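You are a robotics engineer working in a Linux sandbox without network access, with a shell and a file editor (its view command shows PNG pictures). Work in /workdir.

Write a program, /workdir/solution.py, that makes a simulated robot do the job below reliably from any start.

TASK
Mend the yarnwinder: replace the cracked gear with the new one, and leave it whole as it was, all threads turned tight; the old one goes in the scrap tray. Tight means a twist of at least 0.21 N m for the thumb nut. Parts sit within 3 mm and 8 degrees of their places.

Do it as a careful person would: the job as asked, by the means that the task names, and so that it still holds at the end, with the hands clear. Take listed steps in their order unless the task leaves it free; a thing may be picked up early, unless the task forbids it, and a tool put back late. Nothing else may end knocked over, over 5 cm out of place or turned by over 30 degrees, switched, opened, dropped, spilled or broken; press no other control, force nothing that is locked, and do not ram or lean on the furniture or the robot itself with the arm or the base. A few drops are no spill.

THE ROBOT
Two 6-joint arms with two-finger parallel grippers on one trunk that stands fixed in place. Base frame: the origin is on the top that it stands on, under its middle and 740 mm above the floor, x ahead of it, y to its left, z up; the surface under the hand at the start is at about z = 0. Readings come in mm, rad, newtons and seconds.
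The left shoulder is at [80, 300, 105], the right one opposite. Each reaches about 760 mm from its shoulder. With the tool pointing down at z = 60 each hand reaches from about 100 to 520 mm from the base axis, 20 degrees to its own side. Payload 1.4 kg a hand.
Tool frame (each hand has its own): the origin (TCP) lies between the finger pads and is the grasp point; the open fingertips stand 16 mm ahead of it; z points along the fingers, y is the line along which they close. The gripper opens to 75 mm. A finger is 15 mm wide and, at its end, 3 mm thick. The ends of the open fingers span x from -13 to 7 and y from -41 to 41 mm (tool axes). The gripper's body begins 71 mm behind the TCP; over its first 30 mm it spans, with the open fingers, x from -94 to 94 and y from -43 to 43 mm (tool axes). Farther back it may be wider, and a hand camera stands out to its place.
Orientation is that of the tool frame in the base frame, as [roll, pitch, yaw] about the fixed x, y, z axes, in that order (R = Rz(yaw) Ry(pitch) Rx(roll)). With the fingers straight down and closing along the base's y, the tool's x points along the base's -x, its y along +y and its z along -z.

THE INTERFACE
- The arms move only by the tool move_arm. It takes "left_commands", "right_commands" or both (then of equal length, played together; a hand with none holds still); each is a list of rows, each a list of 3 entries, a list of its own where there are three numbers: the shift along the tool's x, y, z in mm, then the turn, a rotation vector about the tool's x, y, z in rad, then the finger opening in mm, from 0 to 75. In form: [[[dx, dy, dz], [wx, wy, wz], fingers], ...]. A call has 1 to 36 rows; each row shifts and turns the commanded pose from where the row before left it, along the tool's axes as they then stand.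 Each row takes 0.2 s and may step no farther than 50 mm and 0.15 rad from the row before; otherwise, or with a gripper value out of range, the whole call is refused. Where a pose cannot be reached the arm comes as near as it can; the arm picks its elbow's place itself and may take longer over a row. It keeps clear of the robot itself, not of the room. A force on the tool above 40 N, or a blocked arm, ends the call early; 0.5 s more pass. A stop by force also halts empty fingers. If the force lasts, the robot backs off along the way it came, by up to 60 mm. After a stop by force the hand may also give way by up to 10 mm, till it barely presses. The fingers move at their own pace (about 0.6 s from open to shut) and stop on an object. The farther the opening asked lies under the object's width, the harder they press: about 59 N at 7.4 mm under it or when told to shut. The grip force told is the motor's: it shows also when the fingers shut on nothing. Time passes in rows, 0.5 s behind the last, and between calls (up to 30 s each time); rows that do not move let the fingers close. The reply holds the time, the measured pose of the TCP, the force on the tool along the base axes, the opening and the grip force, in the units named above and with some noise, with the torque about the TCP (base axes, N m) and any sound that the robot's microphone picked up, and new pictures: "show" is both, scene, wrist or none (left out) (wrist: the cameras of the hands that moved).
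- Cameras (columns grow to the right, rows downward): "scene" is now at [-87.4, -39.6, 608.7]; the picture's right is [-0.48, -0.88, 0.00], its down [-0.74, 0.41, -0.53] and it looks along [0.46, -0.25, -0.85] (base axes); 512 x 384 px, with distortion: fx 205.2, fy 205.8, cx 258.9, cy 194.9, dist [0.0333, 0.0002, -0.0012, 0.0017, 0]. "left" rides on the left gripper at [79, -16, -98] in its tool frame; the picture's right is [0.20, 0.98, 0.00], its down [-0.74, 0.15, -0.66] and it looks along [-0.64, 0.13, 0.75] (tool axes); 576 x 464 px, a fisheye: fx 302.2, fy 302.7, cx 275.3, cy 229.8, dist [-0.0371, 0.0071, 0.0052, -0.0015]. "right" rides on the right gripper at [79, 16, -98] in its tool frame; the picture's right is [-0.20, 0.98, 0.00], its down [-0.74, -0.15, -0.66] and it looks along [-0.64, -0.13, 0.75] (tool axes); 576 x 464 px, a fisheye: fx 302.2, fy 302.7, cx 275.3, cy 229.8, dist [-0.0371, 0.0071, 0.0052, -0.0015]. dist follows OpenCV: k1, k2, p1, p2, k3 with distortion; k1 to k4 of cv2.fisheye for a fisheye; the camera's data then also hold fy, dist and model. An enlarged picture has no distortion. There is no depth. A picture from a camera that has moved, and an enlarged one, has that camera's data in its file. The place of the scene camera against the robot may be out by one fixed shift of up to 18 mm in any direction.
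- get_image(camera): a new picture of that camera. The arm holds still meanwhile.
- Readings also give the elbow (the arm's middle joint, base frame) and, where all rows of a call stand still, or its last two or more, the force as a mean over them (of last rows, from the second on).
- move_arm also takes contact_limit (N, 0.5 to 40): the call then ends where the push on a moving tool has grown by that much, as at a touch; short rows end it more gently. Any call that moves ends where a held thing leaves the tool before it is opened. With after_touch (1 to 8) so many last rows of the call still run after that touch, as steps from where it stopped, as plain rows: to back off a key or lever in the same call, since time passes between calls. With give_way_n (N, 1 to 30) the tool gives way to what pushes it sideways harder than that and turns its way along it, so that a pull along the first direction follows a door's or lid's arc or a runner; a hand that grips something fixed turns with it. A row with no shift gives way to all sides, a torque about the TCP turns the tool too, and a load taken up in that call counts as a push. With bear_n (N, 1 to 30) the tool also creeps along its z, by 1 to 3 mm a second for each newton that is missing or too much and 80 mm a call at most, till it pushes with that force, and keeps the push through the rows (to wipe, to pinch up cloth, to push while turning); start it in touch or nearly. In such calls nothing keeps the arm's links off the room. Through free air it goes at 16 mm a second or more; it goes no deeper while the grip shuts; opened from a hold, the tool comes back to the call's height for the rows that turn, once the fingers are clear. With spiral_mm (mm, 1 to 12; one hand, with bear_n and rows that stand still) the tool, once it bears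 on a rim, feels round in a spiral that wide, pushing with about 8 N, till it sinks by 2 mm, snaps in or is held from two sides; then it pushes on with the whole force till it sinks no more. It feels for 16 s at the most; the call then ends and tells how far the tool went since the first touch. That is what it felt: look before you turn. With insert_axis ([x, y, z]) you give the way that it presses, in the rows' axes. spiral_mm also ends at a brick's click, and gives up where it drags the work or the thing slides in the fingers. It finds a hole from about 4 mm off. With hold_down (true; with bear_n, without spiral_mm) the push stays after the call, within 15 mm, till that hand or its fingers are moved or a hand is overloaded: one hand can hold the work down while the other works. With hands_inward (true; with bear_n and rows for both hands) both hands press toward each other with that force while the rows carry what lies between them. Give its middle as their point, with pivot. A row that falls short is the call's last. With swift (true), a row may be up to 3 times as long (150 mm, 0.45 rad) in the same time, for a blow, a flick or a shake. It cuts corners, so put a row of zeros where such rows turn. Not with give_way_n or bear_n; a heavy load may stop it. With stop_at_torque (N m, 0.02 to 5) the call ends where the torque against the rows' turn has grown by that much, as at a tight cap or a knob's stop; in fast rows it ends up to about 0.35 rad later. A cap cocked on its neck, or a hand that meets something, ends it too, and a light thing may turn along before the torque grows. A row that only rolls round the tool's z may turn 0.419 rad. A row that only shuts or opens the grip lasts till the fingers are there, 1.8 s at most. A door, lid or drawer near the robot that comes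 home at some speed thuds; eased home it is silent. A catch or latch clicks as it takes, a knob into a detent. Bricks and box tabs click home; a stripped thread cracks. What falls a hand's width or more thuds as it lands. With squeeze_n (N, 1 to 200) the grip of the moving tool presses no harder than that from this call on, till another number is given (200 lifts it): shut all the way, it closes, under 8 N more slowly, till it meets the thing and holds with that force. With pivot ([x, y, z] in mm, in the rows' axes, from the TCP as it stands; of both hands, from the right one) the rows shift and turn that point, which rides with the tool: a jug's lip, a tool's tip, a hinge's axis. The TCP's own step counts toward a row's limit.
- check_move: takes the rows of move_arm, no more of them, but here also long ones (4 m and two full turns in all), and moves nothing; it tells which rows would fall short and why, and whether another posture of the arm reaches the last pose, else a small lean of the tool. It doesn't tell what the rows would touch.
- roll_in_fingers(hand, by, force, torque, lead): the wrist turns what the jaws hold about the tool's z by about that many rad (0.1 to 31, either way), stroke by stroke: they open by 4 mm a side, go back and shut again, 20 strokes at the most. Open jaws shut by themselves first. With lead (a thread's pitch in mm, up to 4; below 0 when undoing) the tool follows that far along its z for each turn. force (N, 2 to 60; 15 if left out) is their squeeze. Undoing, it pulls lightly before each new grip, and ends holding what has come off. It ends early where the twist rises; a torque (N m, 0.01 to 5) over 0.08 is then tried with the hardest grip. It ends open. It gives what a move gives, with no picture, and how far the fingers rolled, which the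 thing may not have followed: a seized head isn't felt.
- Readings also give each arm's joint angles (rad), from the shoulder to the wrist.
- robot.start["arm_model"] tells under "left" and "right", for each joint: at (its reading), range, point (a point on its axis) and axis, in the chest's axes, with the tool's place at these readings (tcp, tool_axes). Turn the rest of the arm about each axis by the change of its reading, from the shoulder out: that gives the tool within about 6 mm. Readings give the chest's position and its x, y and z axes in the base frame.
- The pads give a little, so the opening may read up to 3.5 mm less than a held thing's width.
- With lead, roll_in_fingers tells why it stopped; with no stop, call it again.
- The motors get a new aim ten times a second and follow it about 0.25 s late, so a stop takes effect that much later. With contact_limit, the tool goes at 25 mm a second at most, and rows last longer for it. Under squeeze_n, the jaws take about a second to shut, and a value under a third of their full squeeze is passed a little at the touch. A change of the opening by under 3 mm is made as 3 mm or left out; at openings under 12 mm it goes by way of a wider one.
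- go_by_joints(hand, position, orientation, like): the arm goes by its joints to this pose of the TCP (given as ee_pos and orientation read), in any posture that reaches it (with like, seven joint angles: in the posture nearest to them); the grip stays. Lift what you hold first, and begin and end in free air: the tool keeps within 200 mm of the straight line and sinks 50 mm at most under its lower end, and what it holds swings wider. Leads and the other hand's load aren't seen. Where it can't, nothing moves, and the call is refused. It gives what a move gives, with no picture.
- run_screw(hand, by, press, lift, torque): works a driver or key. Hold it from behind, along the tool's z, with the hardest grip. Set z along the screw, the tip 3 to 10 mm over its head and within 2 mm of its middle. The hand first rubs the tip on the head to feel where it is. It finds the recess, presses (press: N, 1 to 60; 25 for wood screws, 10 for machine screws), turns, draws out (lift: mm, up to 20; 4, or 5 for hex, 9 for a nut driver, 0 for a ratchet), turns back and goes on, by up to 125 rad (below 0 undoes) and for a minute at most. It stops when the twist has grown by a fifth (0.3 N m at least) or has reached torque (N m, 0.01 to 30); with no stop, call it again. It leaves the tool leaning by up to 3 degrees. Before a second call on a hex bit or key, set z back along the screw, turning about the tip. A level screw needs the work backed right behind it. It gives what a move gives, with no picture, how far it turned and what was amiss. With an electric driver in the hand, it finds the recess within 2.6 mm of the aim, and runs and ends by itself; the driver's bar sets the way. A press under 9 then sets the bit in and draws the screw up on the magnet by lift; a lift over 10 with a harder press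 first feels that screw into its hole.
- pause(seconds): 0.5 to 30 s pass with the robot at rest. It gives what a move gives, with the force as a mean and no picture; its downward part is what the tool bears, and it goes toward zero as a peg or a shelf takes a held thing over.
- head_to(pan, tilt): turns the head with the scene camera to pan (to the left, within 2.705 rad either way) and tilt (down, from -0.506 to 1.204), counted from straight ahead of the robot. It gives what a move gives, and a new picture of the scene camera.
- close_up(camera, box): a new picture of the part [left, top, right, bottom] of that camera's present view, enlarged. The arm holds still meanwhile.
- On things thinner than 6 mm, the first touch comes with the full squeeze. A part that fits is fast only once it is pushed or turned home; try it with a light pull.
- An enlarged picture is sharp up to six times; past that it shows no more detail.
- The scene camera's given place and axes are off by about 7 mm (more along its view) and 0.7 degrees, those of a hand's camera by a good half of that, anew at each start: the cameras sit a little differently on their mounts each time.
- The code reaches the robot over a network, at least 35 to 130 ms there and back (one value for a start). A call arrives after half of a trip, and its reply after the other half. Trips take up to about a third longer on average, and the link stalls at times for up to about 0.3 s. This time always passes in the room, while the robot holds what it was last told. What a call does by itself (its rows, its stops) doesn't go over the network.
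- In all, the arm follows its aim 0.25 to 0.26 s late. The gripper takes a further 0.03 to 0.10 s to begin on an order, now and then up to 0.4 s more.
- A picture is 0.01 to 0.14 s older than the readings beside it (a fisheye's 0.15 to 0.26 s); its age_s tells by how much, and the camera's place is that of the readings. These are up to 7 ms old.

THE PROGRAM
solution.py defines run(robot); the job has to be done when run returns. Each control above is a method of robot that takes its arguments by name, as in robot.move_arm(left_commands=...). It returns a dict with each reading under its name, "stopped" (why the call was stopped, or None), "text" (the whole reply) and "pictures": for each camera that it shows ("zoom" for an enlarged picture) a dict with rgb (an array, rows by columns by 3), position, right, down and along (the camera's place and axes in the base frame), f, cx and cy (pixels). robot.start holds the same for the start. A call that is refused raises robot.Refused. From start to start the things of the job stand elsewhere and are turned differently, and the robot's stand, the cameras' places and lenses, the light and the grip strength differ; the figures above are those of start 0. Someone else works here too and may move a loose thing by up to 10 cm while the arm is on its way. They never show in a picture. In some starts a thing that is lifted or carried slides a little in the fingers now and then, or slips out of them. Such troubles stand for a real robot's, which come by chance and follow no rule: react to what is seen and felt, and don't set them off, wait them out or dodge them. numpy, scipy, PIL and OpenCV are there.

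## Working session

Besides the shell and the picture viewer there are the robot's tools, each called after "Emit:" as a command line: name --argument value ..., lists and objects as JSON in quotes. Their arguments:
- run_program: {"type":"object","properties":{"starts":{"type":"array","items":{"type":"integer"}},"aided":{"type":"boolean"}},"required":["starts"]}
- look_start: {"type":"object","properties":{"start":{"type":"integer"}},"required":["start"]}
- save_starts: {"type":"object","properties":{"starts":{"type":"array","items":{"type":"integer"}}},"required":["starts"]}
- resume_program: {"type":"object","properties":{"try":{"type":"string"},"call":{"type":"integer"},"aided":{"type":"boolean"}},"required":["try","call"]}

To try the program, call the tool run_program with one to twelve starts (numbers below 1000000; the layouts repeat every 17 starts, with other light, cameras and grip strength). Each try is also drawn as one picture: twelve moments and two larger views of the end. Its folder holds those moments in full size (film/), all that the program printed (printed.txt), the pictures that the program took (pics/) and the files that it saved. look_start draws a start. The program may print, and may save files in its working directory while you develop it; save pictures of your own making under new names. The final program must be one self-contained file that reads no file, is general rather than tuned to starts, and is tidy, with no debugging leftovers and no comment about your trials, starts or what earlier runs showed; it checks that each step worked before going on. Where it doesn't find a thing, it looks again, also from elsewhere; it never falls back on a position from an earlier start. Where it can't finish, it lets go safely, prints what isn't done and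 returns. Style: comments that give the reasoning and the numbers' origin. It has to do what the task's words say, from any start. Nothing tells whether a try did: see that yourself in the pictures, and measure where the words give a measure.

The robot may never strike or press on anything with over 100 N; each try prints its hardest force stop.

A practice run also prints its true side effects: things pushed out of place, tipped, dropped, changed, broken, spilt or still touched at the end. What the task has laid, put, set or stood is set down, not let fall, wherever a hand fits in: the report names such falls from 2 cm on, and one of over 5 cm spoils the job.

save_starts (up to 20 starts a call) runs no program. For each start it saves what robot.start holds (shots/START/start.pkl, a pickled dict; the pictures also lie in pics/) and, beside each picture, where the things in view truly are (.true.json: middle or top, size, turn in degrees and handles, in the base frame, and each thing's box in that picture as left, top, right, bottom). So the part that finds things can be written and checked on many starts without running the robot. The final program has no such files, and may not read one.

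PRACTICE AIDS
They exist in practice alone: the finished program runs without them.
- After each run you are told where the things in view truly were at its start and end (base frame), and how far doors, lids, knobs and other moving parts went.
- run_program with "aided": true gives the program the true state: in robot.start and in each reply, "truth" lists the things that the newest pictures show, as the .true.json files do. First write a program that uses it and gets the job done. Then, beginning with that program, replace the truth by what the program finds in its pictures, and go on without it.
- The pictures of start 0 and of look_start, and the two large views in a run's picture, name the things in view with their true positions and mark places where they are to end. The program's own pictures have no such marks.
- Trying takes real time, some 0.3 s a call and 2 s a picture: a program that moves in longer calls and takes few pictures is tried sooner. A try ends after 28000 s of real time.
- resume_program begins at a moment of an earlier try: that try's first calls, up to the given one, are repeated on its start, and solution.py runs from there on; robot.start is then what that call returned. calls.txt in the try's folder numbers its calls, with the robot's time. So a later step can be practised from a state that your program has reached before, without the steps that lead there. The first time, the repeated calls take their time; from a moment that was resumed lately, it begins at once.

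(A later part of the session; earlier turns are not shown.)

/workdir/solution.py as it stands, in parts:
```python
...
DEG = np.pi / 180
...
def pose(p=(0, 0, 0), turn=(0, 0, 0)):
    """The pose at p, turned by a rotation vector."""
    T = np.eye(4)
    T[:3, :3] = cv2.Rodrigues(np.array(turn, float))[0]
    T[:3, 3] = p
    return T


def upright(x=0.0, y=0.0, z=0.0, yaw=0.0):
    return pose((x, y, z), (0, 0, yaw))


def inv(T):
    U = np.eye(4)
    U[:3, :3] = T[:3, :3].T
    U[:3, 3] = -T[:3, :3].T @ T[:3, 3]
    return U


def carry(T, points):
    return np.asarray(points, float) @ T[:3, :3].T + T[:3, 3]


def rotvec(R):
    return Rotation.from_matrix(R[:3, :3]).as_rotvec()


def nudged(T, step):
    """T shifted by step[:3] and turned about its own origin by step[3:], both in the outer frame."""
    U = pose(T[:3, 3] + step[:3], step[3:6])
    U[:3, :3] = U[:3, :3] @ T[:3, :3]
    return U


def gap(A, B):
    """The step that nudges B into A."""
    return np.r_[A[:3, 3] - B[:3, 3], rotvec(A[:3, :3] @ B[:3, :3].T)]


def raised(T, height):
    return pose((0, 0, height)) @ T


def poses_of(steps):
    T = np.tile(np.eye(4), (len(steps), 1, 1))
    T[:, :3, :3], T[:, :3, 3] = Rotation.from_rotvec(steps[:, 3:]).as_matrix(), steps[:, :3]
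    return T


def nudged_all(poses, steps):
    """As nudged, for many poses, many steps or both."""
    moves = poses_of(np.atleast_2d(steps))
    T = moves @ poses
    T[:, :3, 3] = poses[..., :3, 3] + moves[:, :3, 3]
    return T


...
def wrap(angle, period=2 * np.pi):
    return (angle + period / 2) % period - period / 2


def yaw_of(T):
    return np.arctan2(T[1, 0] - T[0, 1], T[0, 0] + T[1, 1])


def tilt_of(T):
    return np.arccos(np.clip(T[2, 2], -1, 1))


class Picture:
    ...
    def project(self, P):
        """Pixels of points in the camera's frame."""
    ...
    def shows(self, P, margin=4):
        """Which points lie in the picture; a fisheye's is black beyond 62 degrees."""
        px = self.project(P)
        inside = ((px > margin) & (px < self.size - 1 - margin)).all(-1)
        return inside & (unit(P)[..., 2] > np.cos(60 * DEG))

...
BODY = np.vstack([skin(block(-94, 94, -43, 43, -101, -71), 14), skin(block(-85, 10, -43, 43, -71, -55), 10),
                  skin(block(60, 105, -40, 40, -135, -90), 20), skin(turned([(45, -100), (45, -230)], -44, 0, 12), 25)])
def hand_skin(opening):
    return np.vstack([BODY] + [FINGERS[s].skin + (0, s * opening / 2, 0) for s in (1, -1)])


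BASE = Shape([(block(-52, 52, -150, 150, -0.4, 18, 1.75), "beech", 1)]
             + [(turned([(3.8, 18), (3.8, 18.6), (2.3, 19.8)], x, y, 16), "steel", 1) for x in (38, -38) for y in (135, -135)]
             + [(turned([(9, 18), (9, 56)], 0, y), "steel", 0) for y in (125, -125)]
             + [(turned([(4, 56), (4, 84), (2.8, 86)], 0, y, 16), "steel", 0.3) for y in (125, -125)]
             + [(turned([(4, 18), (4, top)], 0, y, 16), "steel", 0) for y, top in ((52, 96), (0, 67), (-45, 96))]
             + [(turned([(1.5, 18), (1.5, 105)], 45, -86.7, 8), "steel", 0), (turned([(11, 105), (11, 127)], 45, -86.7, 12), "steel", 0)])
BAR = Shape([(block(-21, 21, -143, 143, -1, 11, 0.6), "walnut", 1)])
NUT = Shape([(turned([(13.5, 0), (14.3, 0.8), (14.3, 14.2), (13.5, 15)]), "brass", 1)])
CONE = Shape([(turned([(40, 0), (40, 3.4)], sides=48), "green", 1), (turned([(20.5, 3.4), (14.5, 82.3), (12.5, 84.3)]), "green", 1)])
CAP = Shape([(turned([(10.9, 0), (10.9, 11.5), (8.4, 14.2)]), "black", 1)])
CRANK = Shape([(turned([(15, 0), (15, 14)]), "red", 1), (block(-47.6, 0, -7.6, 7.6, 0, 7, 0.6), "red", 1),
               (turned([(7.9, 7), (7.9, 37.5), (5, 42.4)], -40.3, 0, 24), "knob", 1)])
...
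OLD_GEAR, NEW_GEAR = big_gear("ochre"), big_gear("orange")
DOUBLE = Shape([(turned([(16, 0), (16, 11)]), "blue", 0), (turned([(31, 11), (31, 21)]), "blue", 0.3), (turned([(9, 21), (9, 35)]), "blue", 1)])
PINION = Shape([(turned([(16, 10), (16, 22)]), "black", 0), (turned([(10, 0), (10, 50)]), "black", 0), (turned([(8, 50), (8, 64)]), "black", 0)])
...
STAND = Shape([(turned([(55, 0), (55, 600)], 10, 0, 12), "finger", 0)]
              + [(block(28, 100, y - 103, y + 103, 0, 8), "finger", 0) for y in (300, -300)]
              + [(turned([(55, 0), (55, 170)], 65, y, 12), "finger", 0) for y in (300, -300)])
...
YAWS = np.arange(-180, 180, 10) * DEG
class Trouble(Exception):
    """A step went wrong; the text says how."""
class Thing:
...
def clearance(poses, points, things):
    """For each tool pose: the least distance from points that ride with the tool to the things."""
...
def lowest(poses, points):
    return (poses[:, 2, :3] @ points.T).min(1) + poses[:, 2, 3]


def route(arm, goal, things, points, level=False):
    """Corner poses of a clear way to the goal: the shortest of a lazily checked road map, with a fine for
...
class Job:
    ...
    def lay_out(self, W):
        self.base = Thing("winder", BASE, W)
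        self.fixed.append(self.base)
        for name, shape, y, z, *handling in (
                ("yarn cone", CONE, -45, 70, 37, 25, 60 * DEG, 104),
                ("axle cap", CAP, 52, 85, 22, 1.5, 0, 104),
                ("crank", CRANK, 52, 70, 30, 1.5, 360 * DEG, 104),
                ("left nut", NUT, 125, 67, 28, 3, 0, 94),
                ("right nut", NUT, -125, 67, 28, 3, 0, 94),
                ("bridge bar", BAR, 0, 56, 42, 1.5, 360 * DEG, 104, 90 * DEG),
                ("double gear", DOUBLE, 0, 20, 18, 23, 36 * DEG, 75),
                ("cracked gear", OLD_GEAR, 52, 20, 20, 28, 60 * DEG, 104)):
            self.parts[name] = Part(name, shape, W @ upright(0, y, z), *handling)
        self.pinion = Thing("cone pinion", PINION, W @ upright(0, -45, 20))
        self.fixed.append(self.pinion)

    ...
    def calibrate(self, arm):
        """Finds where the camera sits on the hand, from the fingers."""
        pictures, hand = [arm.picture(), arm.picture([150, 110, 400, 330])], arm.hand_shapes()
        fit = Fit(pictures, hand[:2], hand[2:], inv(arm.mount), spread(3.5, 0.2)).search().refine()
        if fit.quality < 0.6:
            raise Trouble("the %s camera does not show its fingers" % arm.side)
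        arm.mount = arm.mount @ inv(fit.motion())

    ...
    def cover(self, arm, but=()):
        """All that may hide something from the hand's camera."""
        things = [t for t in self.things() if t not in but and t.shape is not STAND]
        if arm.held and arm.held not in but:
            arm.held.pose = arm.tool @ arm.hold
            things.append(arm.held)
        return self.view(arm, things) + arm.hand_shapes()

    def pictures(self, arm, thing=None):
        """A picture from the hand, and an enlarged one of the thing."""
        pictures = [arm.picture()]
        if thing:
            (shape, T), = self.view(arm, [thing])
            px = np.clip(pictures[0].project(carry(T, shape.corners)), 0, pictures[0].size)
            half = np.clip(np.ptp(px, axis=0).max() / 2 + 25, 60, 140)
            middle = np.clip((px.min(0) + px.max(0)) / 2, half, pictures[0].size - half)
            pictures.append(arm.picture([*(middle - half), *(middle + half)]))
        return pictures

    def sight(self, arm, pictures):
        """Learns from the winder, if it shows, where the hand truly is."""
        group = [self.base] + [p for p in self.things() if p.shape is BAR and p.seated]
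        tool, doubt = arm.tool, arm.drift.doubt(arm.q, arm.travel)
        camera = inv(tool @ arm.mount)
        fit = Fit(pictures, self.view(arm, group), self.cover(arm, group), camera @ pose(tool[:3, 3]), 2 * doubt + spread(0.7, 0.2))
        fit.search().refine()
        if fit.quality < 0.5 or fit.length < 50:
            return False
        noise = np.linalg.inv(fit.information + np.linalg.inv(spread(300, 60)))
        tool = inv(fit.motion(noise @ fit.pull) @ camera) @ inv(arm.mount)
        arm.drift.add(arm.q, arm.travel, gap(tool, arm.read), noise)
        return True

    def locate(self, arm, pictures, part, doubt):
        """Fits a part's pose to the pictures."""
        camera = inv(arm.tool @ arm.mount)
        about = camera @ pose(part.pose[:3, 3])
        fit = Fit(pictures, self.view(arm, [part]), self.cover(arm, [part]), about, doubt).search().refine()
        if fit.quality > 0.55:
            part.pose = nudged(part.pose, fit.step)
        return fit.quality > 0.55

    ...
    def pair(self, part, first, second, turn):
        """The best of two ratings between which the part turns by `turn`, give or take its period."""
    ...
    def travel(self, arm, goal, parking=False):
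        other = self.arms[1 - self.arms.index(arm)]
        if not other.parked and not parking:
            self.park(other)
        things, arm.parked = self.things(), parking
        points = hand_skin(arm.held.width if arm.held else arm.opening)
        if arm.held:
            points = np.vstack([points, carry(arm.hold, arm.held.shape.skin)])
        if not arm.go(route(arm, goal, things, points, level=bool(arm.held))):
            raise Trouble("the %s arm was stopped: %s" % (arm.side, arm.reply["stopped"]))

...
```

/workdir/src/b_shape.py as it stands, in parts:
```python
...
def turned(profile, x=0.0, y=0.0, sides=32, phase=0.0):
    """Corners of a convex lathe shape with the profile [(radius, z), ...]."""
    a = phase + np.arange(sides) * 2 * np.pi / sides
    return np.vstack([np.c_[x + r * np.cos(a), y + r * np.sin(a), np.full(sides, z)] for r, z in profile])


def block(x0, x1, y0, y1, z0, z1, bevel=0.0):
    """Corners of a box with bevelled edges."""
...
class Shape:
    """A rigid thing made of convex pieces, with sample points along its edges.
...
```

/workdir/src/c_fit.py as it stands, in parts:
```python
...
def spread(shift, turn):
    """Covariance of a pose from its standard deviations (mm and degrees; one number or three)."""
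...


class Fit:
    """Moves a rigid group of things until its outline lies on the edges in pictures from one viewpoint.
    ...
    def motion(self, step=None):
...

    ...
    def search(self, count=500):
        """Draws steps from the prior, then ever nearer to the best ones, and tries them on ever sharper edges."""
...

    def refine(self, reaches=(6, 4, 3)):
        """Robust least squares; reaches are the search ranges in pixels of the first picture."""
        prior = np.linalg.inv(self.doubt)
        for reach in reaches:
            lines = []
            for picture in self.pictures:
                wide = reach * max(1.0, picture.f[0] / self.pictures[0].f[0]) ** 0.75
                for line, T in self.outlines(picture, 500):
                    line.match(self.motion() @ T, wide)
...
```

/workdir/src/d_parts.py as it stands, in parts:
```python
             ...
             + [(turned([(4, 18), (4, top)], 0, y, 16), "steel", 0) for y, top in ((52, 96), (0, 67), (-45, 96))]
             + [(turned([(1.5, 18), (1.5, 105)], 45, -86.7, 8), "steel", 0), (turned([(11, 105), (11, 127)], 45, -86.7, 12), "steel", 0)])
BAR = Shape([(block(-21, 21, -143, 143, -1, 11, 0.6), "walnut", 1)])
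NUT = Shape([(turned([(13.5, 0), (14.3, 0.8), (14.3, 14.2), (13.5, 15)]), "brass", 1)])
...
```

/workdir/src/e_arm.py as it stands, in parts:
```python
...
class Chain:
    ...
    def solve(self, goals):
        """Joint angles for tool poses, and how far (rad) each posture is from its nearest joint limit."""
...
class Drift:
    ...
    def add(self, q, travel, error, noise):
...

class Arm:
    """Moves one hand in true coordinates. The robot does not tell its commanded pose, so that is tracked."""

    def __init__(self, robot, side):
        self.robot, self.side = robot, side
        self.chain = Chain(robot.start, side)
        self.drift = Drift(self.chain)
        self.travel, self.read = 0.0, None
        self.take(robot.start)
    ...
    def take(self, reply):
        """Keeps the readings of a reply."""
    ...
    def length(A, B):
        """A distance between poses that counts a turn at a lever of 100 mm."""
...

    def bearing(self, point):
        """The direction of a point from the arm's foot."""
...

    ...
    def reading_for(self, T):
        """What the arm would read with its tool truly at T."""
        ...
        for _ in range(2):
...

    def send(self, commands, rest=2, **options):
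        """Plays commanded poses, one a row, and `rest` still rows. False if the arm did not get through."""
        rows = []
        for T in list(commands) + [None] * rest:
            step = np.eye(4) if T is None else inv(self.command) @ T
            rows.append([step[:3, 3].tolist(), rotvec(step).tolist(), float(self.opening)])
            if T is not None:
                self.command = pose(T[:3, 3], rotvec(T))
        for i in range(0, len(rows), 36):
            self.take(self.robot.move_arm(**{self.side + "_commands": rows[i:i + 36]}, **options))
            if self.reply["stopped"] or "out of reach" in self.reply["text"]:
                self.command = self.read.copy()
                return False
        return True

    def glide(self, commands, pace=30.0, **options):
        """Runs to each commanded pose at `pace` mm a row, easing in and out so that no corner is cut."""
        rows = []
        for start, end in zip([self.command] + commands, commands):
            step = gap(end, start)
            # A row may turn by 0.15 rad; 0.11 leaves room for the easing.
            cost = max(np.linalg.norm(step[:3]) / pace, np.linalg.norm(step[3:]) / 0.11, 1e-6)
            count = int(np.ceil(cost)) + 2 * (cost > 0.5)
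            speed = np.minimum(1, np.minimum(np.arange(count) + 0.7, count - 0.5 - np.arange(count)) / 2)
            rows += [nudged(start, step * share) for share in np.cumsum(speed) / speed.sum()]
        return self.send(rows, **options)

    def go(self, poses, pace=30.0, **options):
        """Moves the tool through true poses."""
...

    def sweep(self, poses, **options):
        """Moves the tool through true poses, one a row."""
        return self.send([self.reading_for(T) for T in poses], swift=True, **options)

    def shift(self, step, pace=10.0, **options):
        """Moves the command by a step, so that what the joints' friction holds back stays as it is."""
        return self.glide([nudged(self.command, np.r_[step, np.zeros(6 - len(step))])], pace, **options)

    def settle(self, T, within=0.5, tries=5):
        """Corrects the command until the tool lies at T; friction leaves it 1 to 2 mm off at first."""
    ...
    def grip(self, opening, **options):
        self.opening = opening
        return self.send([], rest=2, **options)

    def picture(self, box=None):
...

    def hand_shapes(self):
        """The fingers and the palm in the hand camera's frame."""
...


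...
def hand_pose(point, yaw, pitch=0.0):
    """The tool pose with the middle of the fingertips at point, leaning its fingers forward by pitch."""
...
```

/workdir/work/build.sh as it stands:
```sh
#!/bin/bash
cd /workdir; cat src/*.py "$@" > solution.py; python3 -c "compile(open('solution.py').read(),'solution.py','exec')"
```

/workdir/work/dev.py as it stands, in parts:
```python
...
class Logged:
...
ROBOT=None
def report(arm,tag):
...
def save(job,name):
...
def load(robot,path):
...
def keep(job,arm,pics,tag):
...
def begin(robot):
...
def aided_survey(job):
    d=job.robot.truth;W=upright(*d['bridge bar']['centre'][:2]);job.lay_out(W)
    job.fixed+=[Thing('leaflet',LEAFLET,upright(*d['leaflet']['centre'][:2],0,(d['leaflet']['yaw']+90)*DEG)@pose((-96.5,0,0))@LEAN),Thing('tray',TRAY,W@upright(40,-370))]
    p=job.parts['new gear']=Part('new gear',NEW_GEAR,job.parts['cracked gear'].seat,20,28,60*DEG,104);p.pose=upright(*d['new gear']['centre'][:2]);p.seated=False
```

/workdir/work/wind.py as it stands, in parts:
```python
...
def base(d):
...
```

```bash
cd /workdir && python3 - <<'E'
s=open('src/c_fit.py').read()
s=s.replace("def refine(self, reaches=(6, 4, 3)):","def refine(self, reaches=(7, 5, 4, 3, 3)):")
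open('src/c_fit.py','w').write(s)
s=open('src/e_arm.py').read()
i=s.index('    def send(');j=s.index('    def go(')
s=s[:i]+'''    def send(self, commands, rest=2, **options):
        """Plays commanded poses (or a new opening) one a row, then still rows. False if the arm was stopped."""
        rows = []
        for T in list(commands) + [self.opening] * rest:
            step = np.eye(4)
            if np.ndim(T):
                step, self.command = inv(self.command) @ T, pose(T[:3, 3], rotvec(T))
            else:
                self.opening = T
            rows.append([step[:3, 3].tolist(), rotvec(step).tolist(), float(self.opening)])
        for i in range(0, len(rows), 36):
            self.take(self.robot.move_arm(**{self.side + "_commands": rows[i:i + 36]}, **options))
            if self.reply["stopped"] or "out of reach" in self.reply["text"]:
                self.command = self.read.copy()
                return False
        return True

    def glide(self, commands, pace=30.0, **options):
        """Runs to each commanded pose at `pace` mm a row, easing in and out so that no corner is cut."""
        rows = []
        for start, end in zip([self.command] + commands, commands):
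            step = gap(end, start)
            # A row may turn by 0.15 rad; 0.11 leaves room for the easing.
            rows += [nudged(start, step * share)
                     for share in eased(max(np.linalg.norm(step[:3]) / pace, np.linalg.norm(step[3:]) / 0.11))]
        return self.send(rows, **options)

'''+s[j:]
i=s.index('    def sweep(');j=s.index('    def shift(')
s=s[:i]+s[j:]
s=s.replace('''class Arm:''','''def eased(rows):
    """Shares of a way that would take so many rows at full speed, starting and ending gently."""
    count = max(1, int(np.ceil(rows)) + 2 * (rows > 0.5))
    speed = np.minimum(1, np.minimum(np.arange(count) + 0.7, count - 0.5 - np.arange(count)) / 2)
    return np.cumsum(speed) / speed.sum()


class Arm:''')
s=s.replace('''        self.opening = opening
        return self.send([], rest=2, **options)''','''        return self.send([opening], rest=2, **options)''')
open('src/e_arm.py','w').write(s)
E
cat > src/g_job.py <<'E'


# ---------------------------------------------------------------- handling parts

LEANS = np.array([0, 10, 20, 30, 40]) * DEG
FULL_TURN = 2 * np.pi


class Slipped(Trouble):
    """The fingers are empty, or did not get the part."""


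class Part(Thing):
    """A loose part. The fingertips take it `low` above its foot, across `width`; it fits its seat again after
    turning by `period`, and is free of the winder once its foot has risen to `free`."""

    def __init__(self, name, shape, seat, width, low, period, free, squeeze=22):
        super().__init__(name, shape, seat)
        self.seat, self.width, self.low, self.period, self.free = seat, width, low, period, free
        self.squeeze, self.seated, self.spot = squeeze, True, None
        self.height = shape.corners[:, 2].max()
        self.wide = width + 16  # the opening that leaves 8 mm a side

    def grasp(self, yaw, lean=0.0):
        """The tool's pose in the part's frame; a leaning fingertip's corner hangs lower."""
        return hand_pose((0, 0, self.low + 5.8 * np.sin(lean)), yaw, lean)

    def grasps(self, leans=LEANS):
        yaws = np.array([90, -90]) * DEG if self.shape is BAR else YAWS
        grasps = np.array([self.grasp(yaw, lean) for lean in leans for yaw in yaws])
        points = hand_skin(self.wide)
        return grasps[clearance(grasps, points[points[:, 2] < 5], [Thing("", self.shape, np.eye(4))]) > 4.5]

    def turned_about(self, T, period):
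        return np.array([T @ upright(yaw=a) for a in np.arange(0, FULL_TURN - 0.01, period or 30 * DEG)])


class Job:
    def __init__(self, robot):
        self.robot = robot
        self.arms = [Arm(robot, side) for side in ("right", "left")]
        self.fixed = [Thing("stand", STAND, np.eye(4))]
        self.parts = {}

    def lay_out(self, W):
        self.base = Thing("winder", BASE, W)
        self.fixed.append(self.base)
        for name, shape, y, z, *handling in (
                ("yarn cone", CONE, -45, 70, 37, 25, 60 * DEG, 100),
                ("axle cap", CAP, 52, 85, 22, 2.5, 0, 102, 45),
                ("crank", CRANK, 52, 70, 30, 2, FULL_TURN, 102),
                ("left nut", NUT, 125, 67, 29, 3, 0, 94),
                ("right nut", NUT, -125, 67, 29, 3, 0, 94),
                ("bridge bar", BAR, 0, 55, 42, 2, FULL_TURN, 102, 30),
                ("double gear", DOUBLE, 0, 20, 18, 23, 36 * DEG, 75),
                ("cracked gear", OLD_GEAR, 52, 20, 20, 28, 60 * DEG, 102)):
            self.parts[name] = Part(name, shape, W @ upright(0, y, z), *handling)
        self.pinion = Thing("cone pinion", PINION, W @ upright(0, -45, 20))
        self.fixed.append(self.pinion)

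    def things(self, but=None):
        held = [arm.held for arm in self.arms]
        return [t for t in self.fixed + list(self.parts.values()) if t is not but and t not in held]

    def around(self, part):
        """What is in the way of a part: seated parts that come off before it are gone by then."""
        order = list(self.parts.values())
        gone = [p for p in order[:order.index(part)] if p.seated and part.seated]
        return [t for t in self.things(part) if t not in gone]

    # ------------------------------------------------------------ looking

    def calibrate(self, arm):
        """Finds where the camera sits on the hand, from the fingers."""
        pictures, hand = [arm.picture(), arm.picture([150, 110, 400, 330])], arm.hand_shapes()
        fit = Fit(pictures, hand[:2], hand[2:], inv(arm.mount), spread(3.5, 0.2)).search().refine()
        if fit.quality < 0.6:
            raise Trouble("the %s camera does not show its fingers" % arm.side)
        arm.mount = arm.mount @ inv(fit.motion())

    def view(self, arm, things):
        if arm.held:
            arm.held.pose = arm.tool @ arm.hold
        camera = inv(arm.tool @ arm.mount)
        return [(t.shape, camera @ t.pose) for t in things]

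    def cover(self, arm, but=()):
        """All that may hide something from the hand's camera."""
        things = [t for t in self.things() + [arm.held] if t and t not in but and t.shape is not STAND]
        return self.view(arm, things) + arm.hand_shapes()

    def pictures(self, arm, thing=None):
        """A picture from the hand, and an enlarged one of the thing."""
        pictures = [arm.picture()]
        if thing:
            (shape, T), = self.view(arm, [thing])
            px = np.clip(pictures[0].project(carry(T, shape.corners)), 0, pictures[0].size)
            half = np.clip(np.ptp(px, axis=0).max() / 2 + 25, 60, 140)
            middle = np.clip((px.min(0) + px.max(0)) / 2, half, pictures[0].size - half)
            pictures.append(arm.picture([*(middle - half), *(middle + half)]))
        return pictures

    def sight(self, arm, pictures):
        """Learns from the winder, if it shows, where the hand truly is."""
        tool, doubt = arm.tool, arm.drift.doubt(arm.q, arm.travel)
        seated = [p for p in self.things() if getattr(p, "seated", False)]
        group = [self.base] + [p for p in seated if p.shape is BAR or not arm.drift.seen and p.shape in (NUT, CONE, CAP)]
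        camera = inv(tool @ arm.mount)
        fit = Fit(pictures, self.view(arm, group), self.cover(arm, group), camera @ pose(tool[:3, 3]), 2 * doubt + spread(0.7, 0.2))
        fit.search().refine()
        if fit.quality < 0.6 or fit.length < 50:
            return False
        noise = np.linalg.inv(fit.information + np.linalg.inv(spread(300, 60)))
        tool = inv(fit.motion(noise @ fit.pull) @ camera) @ inv(arm.mount)
        arm.drift.add(arm.q, arm.travel, gap(tool, arm.read), noise)
        return True

    def locate(self, arm, pictures, part, doubt):
        """Fits a part's pose to the pictures."""
        group = self.view(arm, [part])
        about = inv(arm.tool @ arm.mount) @ pose(part.pose[:3, 3])
        fit = Fit(pictures, group, self.cover(arm, [part]), about, doubt).search().refine()
        if fit.quality > 0.55:
            part.pose = nudged(part.pose, fit.step)
            if arm.held is part:
                arm.hold = inv(arm.tool) @ part.pose
        return fit.quality > 0.55

    def look(self, arm, part=None, doubt=None, close=False):
        pictures = self.pictures(arm, part if close else None)
        self.sight(arm, pictures)
        return part is None or self.locate(arm, pictures, part, doubt)

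    # ------------------------------------------------------------ planning

    def rate(self, arm, part, tools, rise, things):
        """How good each tool pose is for taking or leaving the part and rising from there; below 0 is no use."""
        rating = np.full(len(tools), -1.0)
        swing = np.abs(wrap(np.arctan2(-tools[:, 0, 1], tools[:, 1, 1]) - arm.bearing(tools[0, :3, 3])))
        i = np.flatnonzero(swing < 115 * DEG)
        if len(i):
            error = arm.drift.error(arm.chain.solve(tools[swing.argmin()])[0][0], np.inf)
            joints = arm.chain.solve(nudged_all(np.r_[tools[i], raised(tools[i], rise)], -error))[1].reshape(2, -1).min(0)
            i, joints = i[joints > 0.04], joints[joints > 0.04]
        if len(i):
            points = hand_skin(part.wide)
            # The fingertips are placed more exactly than the rest of the hand, and may come nearer.
            room = np.minimum.reduce([clearance(tools[i], points[points[:, 2] < 0], things) - 2,
                                      clearance(tools[i], points[points[:, 2] >= 0], things) + 5, lowest(tools[i], BODY) - 5])
            lean = np.arccos(np.clip(-tools[i, 2, 2], -1, 1))
            rating[i] = np.where(room > 3, 15 + np.minimum(room, 16) + 60 * np.minimum(joints, 0.2)
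                                 - 3 * swing[i] - 8 * np.abs(lean - 10 * DEG), -1)
        return rating

    def rise(self, part, T):
        """How far a part standing at T has to rise to be clear."""
        return part.free - T[2, 3] if np.linalg.norm((T - part.seat)[:2, 3]) < 20 else 40

    def best_place(self, arm, part, grasp, places, things):
        """The rating of the best of some poses to leave the part in, and that pose."""
        rating = self.rate(arm, part, places @ grasp, self.rise(part, places[0]), things)
        return rating.max(), places[rating.argmax()]

    def best_grasp(self, arm, part, places, things, leans=LEANS):
        """The rating of the best grasp for bringing the part into one of some poses, and that grasp."""
        grasps = part.grasps(leans)
        first = self.rate(arm, part, part.pose @ grasps, self.rise(part, part.pose), self.around(part))
        best, failed = (-1.0, None), []
        for k in np.argsort(-first):
            if first[k] <= max(0, best[0] + 0.5):
                break
            # Where the part may end turned any way, only the lean tells the grasps apart.
            if len(places) < 12 or round(grasps[k][2, 2], 3) not in failed:
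                value = min(first[k], self.best_place(arm, part, grasps[k], places, things)[0])
                failed.append(round(grasps[k][2, 2], 3))
                best = max(best, (value, grasps[k]), key=lambda pair: pair[0])
        return best

    def spots(self, arms, part, things):
        """Free places on the table that these arms may reach, the handiest first, with their cost."""
        grid = np.array([(x, y, 0) for x in range(80, 440, 12) for y in range(-600, 601, 12)], float)
        reach = np.array([np.linalg.norm((grid - arm.chain.point[0])[:, :2], axis=1) for arm in arms])
        grid = grid[(reach.min(0) > 160) & (reach.max(0) < 480)]
        # The bar and the crank are tried in several directions; the rest is round.
        turns = np.arange(-90, 91, 22.5) * DEG if part.period == FULL_TURN else [0]
        steps = np.array([[*p, 0, 0, turn + yaw_of(part.seat)] for turn in turns for p in grid])
        places = poses_of(steps)
        room = clearance(places, part.shape.footprint, things)
        behind = np.maximum(0, carry(inv(self.base.pose), steps[:, :3])[:, 0])
        cost = (np.linalg.norm((places - part.seat)[:, :2, 3], axis=1) + 40 * np.abs(steps[:, 5] - yaw_of(part.seat))
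                - 4 * room + behind) / 40
        chosen = []
        for k in np.argsort(cost):
            if room[k] > 18 and all(Arm.length(places[k], T) > 28 for T in chosen):
                chosen.append(places[k])
                yield cost[k], part.turned_about(places[k], FULL_TURN if len(turns) > 1 else 0)

    def taken(self, part):
        """All that stands about, and the parts that have a place kept for them as if they stood there."""
        return self.things(part) + [Thing(p.name, p.shape, p.spot) for p in self.parts.values()
                                    if p is not part and p.spot is not None and p.seated]

    def plan_aside(self, part, leans=LEANS):
        """The arm, the grasp and the place on the table for a part."""
        best, things = (-np.inf,), self.taken(part)
        for arm in self.arms:
            if self.best_grasp(arm, part, part.pose[None], self.around(part), leans)[0] < 0:
                continue
            for count, (cost, places) in enumerate(self.spots([arm], part, things)):
                cost += 2 * arm.parked
                if 43 - cost < best[0] + 4 or count > 40:
                    break
                value, grasp = self.best_grasp(arm, part, places, things, leans)
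                if value > 0 and value - cost > best[0]:
                    best = value - cost, arm, grasp, places
        if len(best) == 1:
            raise Trouble("there is no room to lay the %s aside" % part.name)
        return best[1:]

    # ------------------------------------------------------------ moving

    def travel(self, arm, goal, parking=False):
        other = self.arms[1 - self.arms.index(arm)]
        if not other.parked and not parking:
            self.park(other)
        things, arm.parked = self.things(), parking
        points = hand_skin(arm.held.width if arm.held else arm.opening)
        if arm.held:
            points = np.vstack([points, carry(arm.hold, arm.held.shape.skin)])
        if not arm.go(route(arm, goal, things, points, level=bool(arm.held))):
            self.check_hold(arm)
            raise Trouble("the %s arm was stopped: %s" % (arm.side, arm.reply["stopped"]))

    def park(self, arm):
        out = 50 * DEG * np.sign(arm.chain.point[0][1])
        self.travel(arm, hand_pose(arm.chain.point[0] * (1, 1, 0) + (220 * np.cos(out), 220 * np.sin(out), 140), out, 10 * DEG), parking=True)

    def check_hold(self, arm):
        part = arm.held
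        if part and arm.width < 0.6 * part.width:
            arm.held = None
            raise Slipped("the %s slipped out of the fingers" % part.name)

    def reach_for(self, arm, part, grasp):
        """Brings the open fingers round the part, going by what the hand's camera shows."""
        arm.opening = 75
        self.travel(arm, raised(part.pose @ grasp, self.rise(part, part.pose)))
        doubt = spread((0.5, 0.5, 0.5), (0.3, 0.3, 3)) if part.seated else spread((5, 5, 3), (1, 1, 5))
        if not self.look(arm, part, doubt) and not part.seated:
            raise Slipped("the %s is not where it was" % part.name)
        arm.opening = part.wide
        arm.go([raised(part.pose @ grasp, 14)], 15)
        self.look(arm, part, doubt / 4, close=True)
        arm.go([part.pose @ grasp], 8)
        arm.settle(part.pose @ grasp, 0.8, 3)

    def close_on(self, arm, part):
        arm.grip(0, squeeze_n=part.squeeze)
        arm.held, arm.hold = part, inv(arm.tool) @ part.pose
        self.check_hold(arm)

    def lift(self, arm, part):
        part.seated = False
        arm.go([raised(arm.tool, self.rise(part, part.pose) + 2)], 6)
        self.check_hold(arm)
        self.look(arm, part, spread(2, 3), close=True)

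    def set_down(self, arm, part, places):
        grasp = inv(arm.hold)
        value, place = self.best_place(arm, part, grasp, places, self.things())
        self.travel(arm, raised(place @ grasp, 40))
        self.look(arm, part, spread(2, 3))
        tool = place @ inv(arm.hold)
        arm.go([raised(tool, 7)], 10)
        arm.shift([0, 0, -16], 2, rest=0, contact_limit=5)
        self.check_hold(arm)
        part.pose = arm.tool @ arm.hold
        self.let_go(arm)
        self.look(arm, part, spread((2, 2, 2), (0.5, 0.5, 3)), close=True)
        part.pose = upright(*part.pose[:2, 3], place[2, 3], yaw_of(part.pose))

    def let_go(self, arm):
        part, arm.held = arm.held, None
        arm.grip(part.wide)
        arm.go([raised(arm.tool, min(40, part.height - part.low + 15))], 10)
        arm.opening = 75

    # ------------------------------------------------------------ the nuts

    def plan_strokes(self, nut):
        """The arm that can swing its upright hand farthest round the nut, and the ends of that swing."""
        best = (0,)
        for arm in self.arms:
            yaws = arm.bearing(nut.seat[:3, 3]) + np.arange(-110, 111, 5) * DEG
            tools = np.array([upright(*nut.seat[:3, 3]) @ nut.grasp(yaw) for yaw in yaws])
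            rating = self.rate(arm, nut, tools, nut.free - nut.seat[2, 3], self.things(nut))
            for run in np.split(np.arange(len(yaws)), np.flatnonzero(rating < 0)):
                run = run[rating[run] > 0]
                if len(run) > 8 and rating[run].sum() > best[0]:
                    best = rating[run].sum(), arm, yaws[run[0]], yaws[run[-1]]
        if len(best) == 1:
            raise Trouble("no hand can turn the %s" % nut.name)
        return best[1:]

    def swing(self, arm, nut, start, end, height, lead=0.0, pace=0.3):
        """Commands that turn the hand round the stud from one yaw to another, following the thread."""
        return [arm.reading_for(upright(*nut.seat[:2, 3], nut.seat[2, 3] + height + lead * (yaw - start) / FULL_TURN) @ nut.grasp(yaw))
                for yaw in start + (end - start) * eased(abs(end - start) / pace)]

    def unscrew(self, nut):
        arm, start, end = self.plan_strokes(nut)
        middle, height = (start + end) / 2, 0.0
        self.reach_for(arm, nut, inv(nut.pose) @ upright(*nut.seat[:3, 3]) @ nut.grasp(middle))
        for a, b in ((middle, end), (end, start)):
            arm.send(self.swing(arm, nut, a, b, 0), swift=True)
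            self.look(arm)
        for stroke in range(30):
            shut = 0 if stroke == 0 else nut.width - 5
            arm.send([shut, shut] + self.swing(arm, nut, start, end, height, PITCH), rest=1, swift=True, squeeze_n=200)
            height += PITCH * (end - start) / FULL_TURN
            nut.pose = raised(nut.seat, height)
            if height > 6.5:
                before = arm.tool[2, 3]
                arm.shift([0, 0, 7], 4)
                if arm.tool[2, 3] - before > 3.5 and arm.force[2] > -9:
                    arm.held, arm.hold = nut, inv(raised(arm.tool, before - arm.tool[2, 3])) @ nut.pose
                    return arm
                arm.shift([0, 0, -7], 4, rest=0)
            arm.send([nut.wide] + self.swing(arm, nut, end, start, height), rest=1, swift=True)
        raise Trouble("the %s does not come off" % nut.name)


PITCH = 1.25
E
python3 - <<'E'
s=open('/workdir/work/dev.py').read()
s+='''
def trace(cls,name,after):
    f=getattr(cls,name)
    def g(s,*a,**k):
        r=f(s,*a,**k);after(s,r,*a,**k);return r
    setattr(cls,name,g)
def tru(part):
    out=[]
    for t in LASTTRUTH:
        if t['name']==('thumb nut' if 'nut' in part.name else part.name): out.append((np.linalg.norm(np.array(t['centre'])-part.pose[:3,3]),t))
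    if not out: return None
    t=min(out,key=lambda x:x[0])[1];c=carry(part.pose,(part.shape.corners.max(0)+part.shape.corners.min(0))/2)
    return 'est-true',c-t['centre'],'yaw %.1f/%.0f tilt %.1f/%d'%(yaw_of(part.pose)/DEG,wrap((t['yaw']+90)*DEG)/DEG,tilt_of(part.pose)/DEG,t['tilt'])
LASTTRUTH=[]
_lg=Logged.__getattr__
def _lg2(s,n):
    f=_lg(s,n)
    def g(**k):
        global LASTTRUTH
        r=f(**k)
        if n in('get_image',) and r.get('truth'): LASTTRUTH=r['truth']
        return r
    return g
Logged.__getattr__=_lg2
trace(Job,'sight',lambda s,r,arm,pics:keep(s,arm,pics,'') if KEEP else None)
KEEP=True
trace(Job,'locate',lambda s,r,arm,pics,part,*a,**k:print('      #%d %s at'%(ROBOT.calls,part.name),part.pose[:3,3],*(tru(part) or ())))
for _n in ('reach_for','close_on','lift','set_down'): trace(Job,_n,lambda s,r,arm,*a,_n=_n,**k:report(arm,_n))
_let=Job.let_go
def let(s,arm): report(arm,'release');_let(s,arm)
Job.let_go=let
'''
s=s.replace("p=job.parts['new gear']=Part('new gear',NEW_GEAR,job.parts['cracked gear'].seat,20,28,60*DEG,104)","p=job.parts['new gear']=Part('new gear',NEW_GEAR,job.parts['cracked gear'].seat,20,28,60*DEG,102)")
open('/workdir/work/dev.py','w').write(s)
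E
cat > work/ex4.py <<'E'
def aside(job,name):
    part=job.parts[name];t=time.time()
    if 'nut' in name:
        arm=job.unscrew(part);report(arm,'unscrewed');job.lift(arm,part);things=job.taken(part)
        places=max(((job.best_place(arm,part,inv(arm.hold),p,things)[0]-c,p) for _,(c,p) in zip(range(25),job.spots([arm],part,things))),key=lambda x:x[0])[1]
    else:
        if name=='cracked gear':
            places=part.turned_about(job.base.pose@upright(40,-370,4),0);arm=job.arms[0];v,grasp=job.best_grasp(arm,part,places,job.things(part));print('value',v)
        else: arm,grasp,places=job.plan_aside(part)
        print('PLAN',name,arm.side,'lean %.0f'%(np.arccos(-grasp[2,2])/DEG),places[0][:3,3],'%.1fs'%(time.time()-t))
        job.reach_for(arm,part,grasp);job.close_on(arm,part);job.lift(arm,part)
    job.set_down(arm,part,places);save(job,name.replace(' ','_'));print('real',time.time()-T0)
def first_view(job,arm):
    W=job.base.pose;b=arm.bearing(W[:3,3]);p=W[:3,3]-110*np.array([np.cos(b),np.sin(b),0])+[0,0,150]
    job.travel(arm,hand_pose(p,b,12*DEG));job.look(arm)
def run(robot):
    global T0
    T0=time.time();print('T0',T0)
    job=begin(robot);aided_survey(job);r,l=job.arms
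    for a in (l,r): job.park(a);job.calibrate(a)
    bar=job.parts['bridge bar'];bar.spot=job.plan_aside(bar)[2][0]
    first_view(job,r)
    for n in list(job.parts)[:8]: aside(job,n)
    first_view(job,r);job.look(r,job.pinion,spread(.1,.1),close=True)
E
work/build.sh work/dev.py work/ex4.py; cat > work/t4.py <<'E'
import sys,time,pickle,json,glob
exec(open('/workdir/solution.py').read())
class R: Refused=Exception
for n in map(int,sys.argv[1:]):
    r=R();r.start=pickle.load(open(f'shots/{n}/start.pkl','rb'));t=json.load(open(glob.glob(f'shots/{n}/pics/*scene.true.json')[0]));r.start['truth']=t if isinstance(t,list) else t['things']
    job=begin(r);aided_survey(job);t=time.time();out=[]
    bar=job.parts['bridge bar'];bar.spot=job.plan_aside(bar)[2][0]
    for name in list(job.parts)[:7]:
        p=job.parts[name]
        try:
            if 'nut' in name: a,s,e=job.plan_strokes(p);out.append('[%s %d]'%(a.side[0],(e-s)/DEG))
            arm,g,pl=job.plan_aside(p,[0] if 'nut' in name else LEANS);p.pose=pl[0];p.seated=False
            out.append('%s %s%.0f (%d,%d)'%(name.split()[-1],arm.side[0],np.arccos(-g[2,2])/DEG,*pl[0][:2,3]))
        except Trouble as e: out.append(str(e));p.seated=False;p.pose=upright(999,999)
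    p=job.parts['cracked gear'];out.append('old %.0f'%job.best_grasp(job.arms[0],p,p.turned_about(job.base.pose@upright(40,-370,4),0),job.things(p))[0]);p.pose=upright(999,999);p.seated=False
    p=job.parts['new gear'];out.append('new %s'%[round(job.best_grasp(a,p,p.turned_about(p.seat,p.period),job.things(p))[0]) for a in job.arms])
    print(n,job.base.pose[:2,3],' '.join(out),'%.0fs'%(time.time()-t))
E
python3 work/t4.py 0 1 2 3 4 5 6 7 8 9 10 11 12 13 14 15 16
```

```text
0 [ 270. -130.] cone r10 (260,-348) cap r10 (236,84) crank r10 (104,-84) [r 220] nut r0 (296,96) no hand can turn the right nut bar l20 (164,-168) gear l20 (80,-144) old 39 new [39, 38] 15s
1 [ 270. -130.] cone r10 (260,-348) cap r10 (176,-156) crank r10 (272,84) [r 220] nut r0 (116,36) no hand can turn the right nut bar l20 (152,-36) gear r10 (188,-420) old 39 new [39, 38] 13s
2 [320. -80.] cone r20 (320,-300) cap r10 (152,-24) crank l10 (152,36) [l 220] nut l0 (320,120) no hand can turn the right nut bar l20 (152,-168) gear r10 (212,-84) old 39 new [39, 38] 15s
3 [ 320. -180.] cone r20 (320,-396) cap r10 (260,36) crank r10 (152,-96) [r 220] nut r0 (320,12) [r 45] nut r0 (212,-372) bar r0 (212,-72) gear r10 (428,-168) old 39 new [38, 37] 20s
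4 [320. -30.] cone r10 (320,-252) cap l10 (248,156) crank r10 (152,-12) [l 220] nut l0 (200,168) no hand can turn the right nut bar l20 (152,-168) gear r10 (212,-60) old 38 new [37, 39] 14s
5 [320.  20.] cone r20 (320,-204) cap l10 (284,216) crank l10 (224,180) [l 220] nut l0 (320,264) no hand can turn the right nut bar l20 (200,0) gear r10 (116,48) old 38 new [-1, 39] 14s
6 [ 320. -180.] cone r20 (320,-396) cap r10 (260,36) crank r10 (152,-96) [r 220] nut r0 (320,12) [r 45] nut r0 (212,-372) bar r0 (212,-108) gear r10 (128,-24) old 39 new [39, 37] 18s
7 [ 220. -130.] cone r10 (104,-132) cap l10 (128,24) crank l10 (92,84) [r 220] nut r0 (164,48) no hand can turn the right nut bar l20 (272,120) gear r10 (224,-348) old 39 new [39, 38] 19s
8 [ 320. -130.] cone r20 (320,-348) cap r10 (260,84) crank r10 (152,-84) [r 80] nut r0 (212,60) no hand can turn the right nut bar r0 (428,-96) gear l20 (212,-132) old 39 new [38, 38] 16s
9 [320. -80.] cone r20 (320,-300) cap r10 (260,108) crank r10 (152,-24) [l 220] nut l0 (320,120) no hand can turn the right nut bar l20 (212,-12) gear r10 (200,-216) old 39 new [36, 37] 17s
10 [ 220. -130.] cone r10 (224,-348) cap r10 (224,96) crank l10 (128,-72) [r 220] nut r0 (260,60) no hand can turn the right nut bar l20 (164,120) gear r10 (80,132) old 39 new [39, 38] 12s
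11 [220. -80.] cone r10 (104,-120) cap r10 (128,84) crank r10 (164,132) [l 220] nut l0 (128,24) no hand can turn the right nut bar l20 (332,60) gear r10 (224,-288) old 39 new [38, 39] 19s
12 [ 320. -230.] cone r10 (320,-444) cap r10 (224,-48) crank r10 (152,-120) [r 220] nut r0 (356,-36) [r 60] nut r0 (212,-420) bar r0 (212,60) gear r10 (212,-228) old 39 new [39, 35] 14s
13 [ 270. -130.] cone r10 (152,-144) cap r10 (104,-72) crank r10 (140,-24) [r 220] nut r0 (200,48) no hand can turn the right nut bar l20 (224,108) gear r10 (260,-348) old 39 new [39, 38] 13s
14 [ 270. -130.] cone r10 (260,-348) cap r10 (104,-72) crank r10 (272,96) [r 220] nut r0 (224,60) no hand can turn the right nut bar l20 (164,-120) gear r10 (92,-132) old 39 new [38, 38] 14s
15 [320. -30.] cone r10 (320,-252) cap l10 (224,132) crank l10 (320,180) [l 220] nut l0 (248,192) no hand can turn the right nut bar l20 (212,-48) gear r10 (128,-24) old 38 new [-1, 39] 15s
16 [320.  20.] cone r20 (320,-204) cap l10 (272,216) crank l10 (224,180) [l 220] nut l0 (236,240) no hand can turn the right nut bar l20 (200,0) gear r10 (116,48) old 38 new [-1, 39] 14s
```

```bash
cd /workdir && python3 - <<'E'
s=open('src/d_parts.py').read()
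s=s.replace('(turned([(11, 105), (11, 127)], 45, -86.7, 12), "steel", 0)','(carry(pose((45, -86.7, 116), (0, np.pi / 2, 0)), turned([(11, -1.5), (11, 1.5)], sides=12)), "steel", 0)')
s=s.replace('BAR = Shape([(block(-21, 21, -143, 143, -1, 11, 0.6)','BAR = Shape([(block(-21, 21, -143, 143, 0, 12, 0.6)')
open('src/d_parts.py','w').write(s)
s=open('src/g_job.py').read()
s=s.replace('''("left nut", NUT, 125, 67, 29, 3, 0, 94)''','''("left nut", NUT, 125, 67, 29, 5.5, 0, 94)''').replace('''("right nut", NUT, -125, 67, 29, 3, 0, 94)''','''("right nut", NUT, -125, 67, 29, 5.5, 0, 94)''')
s=s.replace("self.wide = width + 16  # the opening that leaves 8 mm a side","self.wide = width + (11 if shape is NUT else 16)  # the opening that leaves 8 mm a side")
s=s.replace("        return hand_pose((0, 0, self.low + 5.8 * np.sin(lean)), yaw, lean)","        return hand_pose((0, 0, self.low + 5.8 * np.sin(lean)), yaw, lean) @ pose((2.5 * (self.shape is NUT), 0, 0))")
s=s.replace("> 4.5]","> 3]")
open('src/g_job.py','w').write(s)
E
work/build.sh work/dev.py work/ex4.py; python3 work/t4.py 0 3 5 7 8
```

```text
0 [ 270. -130.] cone r10 (260,-348) cap r10 (236,84) crank r10 (104,-84) [r 220] nut r0 (296,96) [r 90] nut r0 (176,-432) bar l20 (164,-168) gear l20 (80,-144) old 39 new [39, 38] 20s
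3 [ 320. -180.] cone r10 (320,-396) cap r10 (260,36) crank r10 (152,-132) [r 220] nut r0 (320,12) [r 175] nut r0 (212,-372) bar r0 (212,-108) gear r10 (128,-60) old 39 new [38, 37] 20s
5 [320.  20.] cone r10 (320,-204) cap l10 (284,216) crank l10 (224,180) [l 220] nut l0 (320,264) [r 74] nut r0 (224,-192) bar l20 (188,0) gear r10 (104,72) old 38 new [-1, 39] 16s
7 [ 220. -130.] cone r20 (104,-96) cap l10 (128,24) crank l10 (224,72) [r 220] nut r0 (92,96) [r 75] nut r0 (212,-360) bar l20 (272,120) gear r10 (284,-336) old 39 new [39, 38] 20s
8 [ 320. -130.] cone r10 (320,-348) cap r10 (260,84) crank r10 (152,-72) [r 80] nut l0 (320,60) [r 90] nut r0 (224,-348) bar r0 (212,-24) gear r10 (212,-228) old 39 new [38, 38] 16s
```

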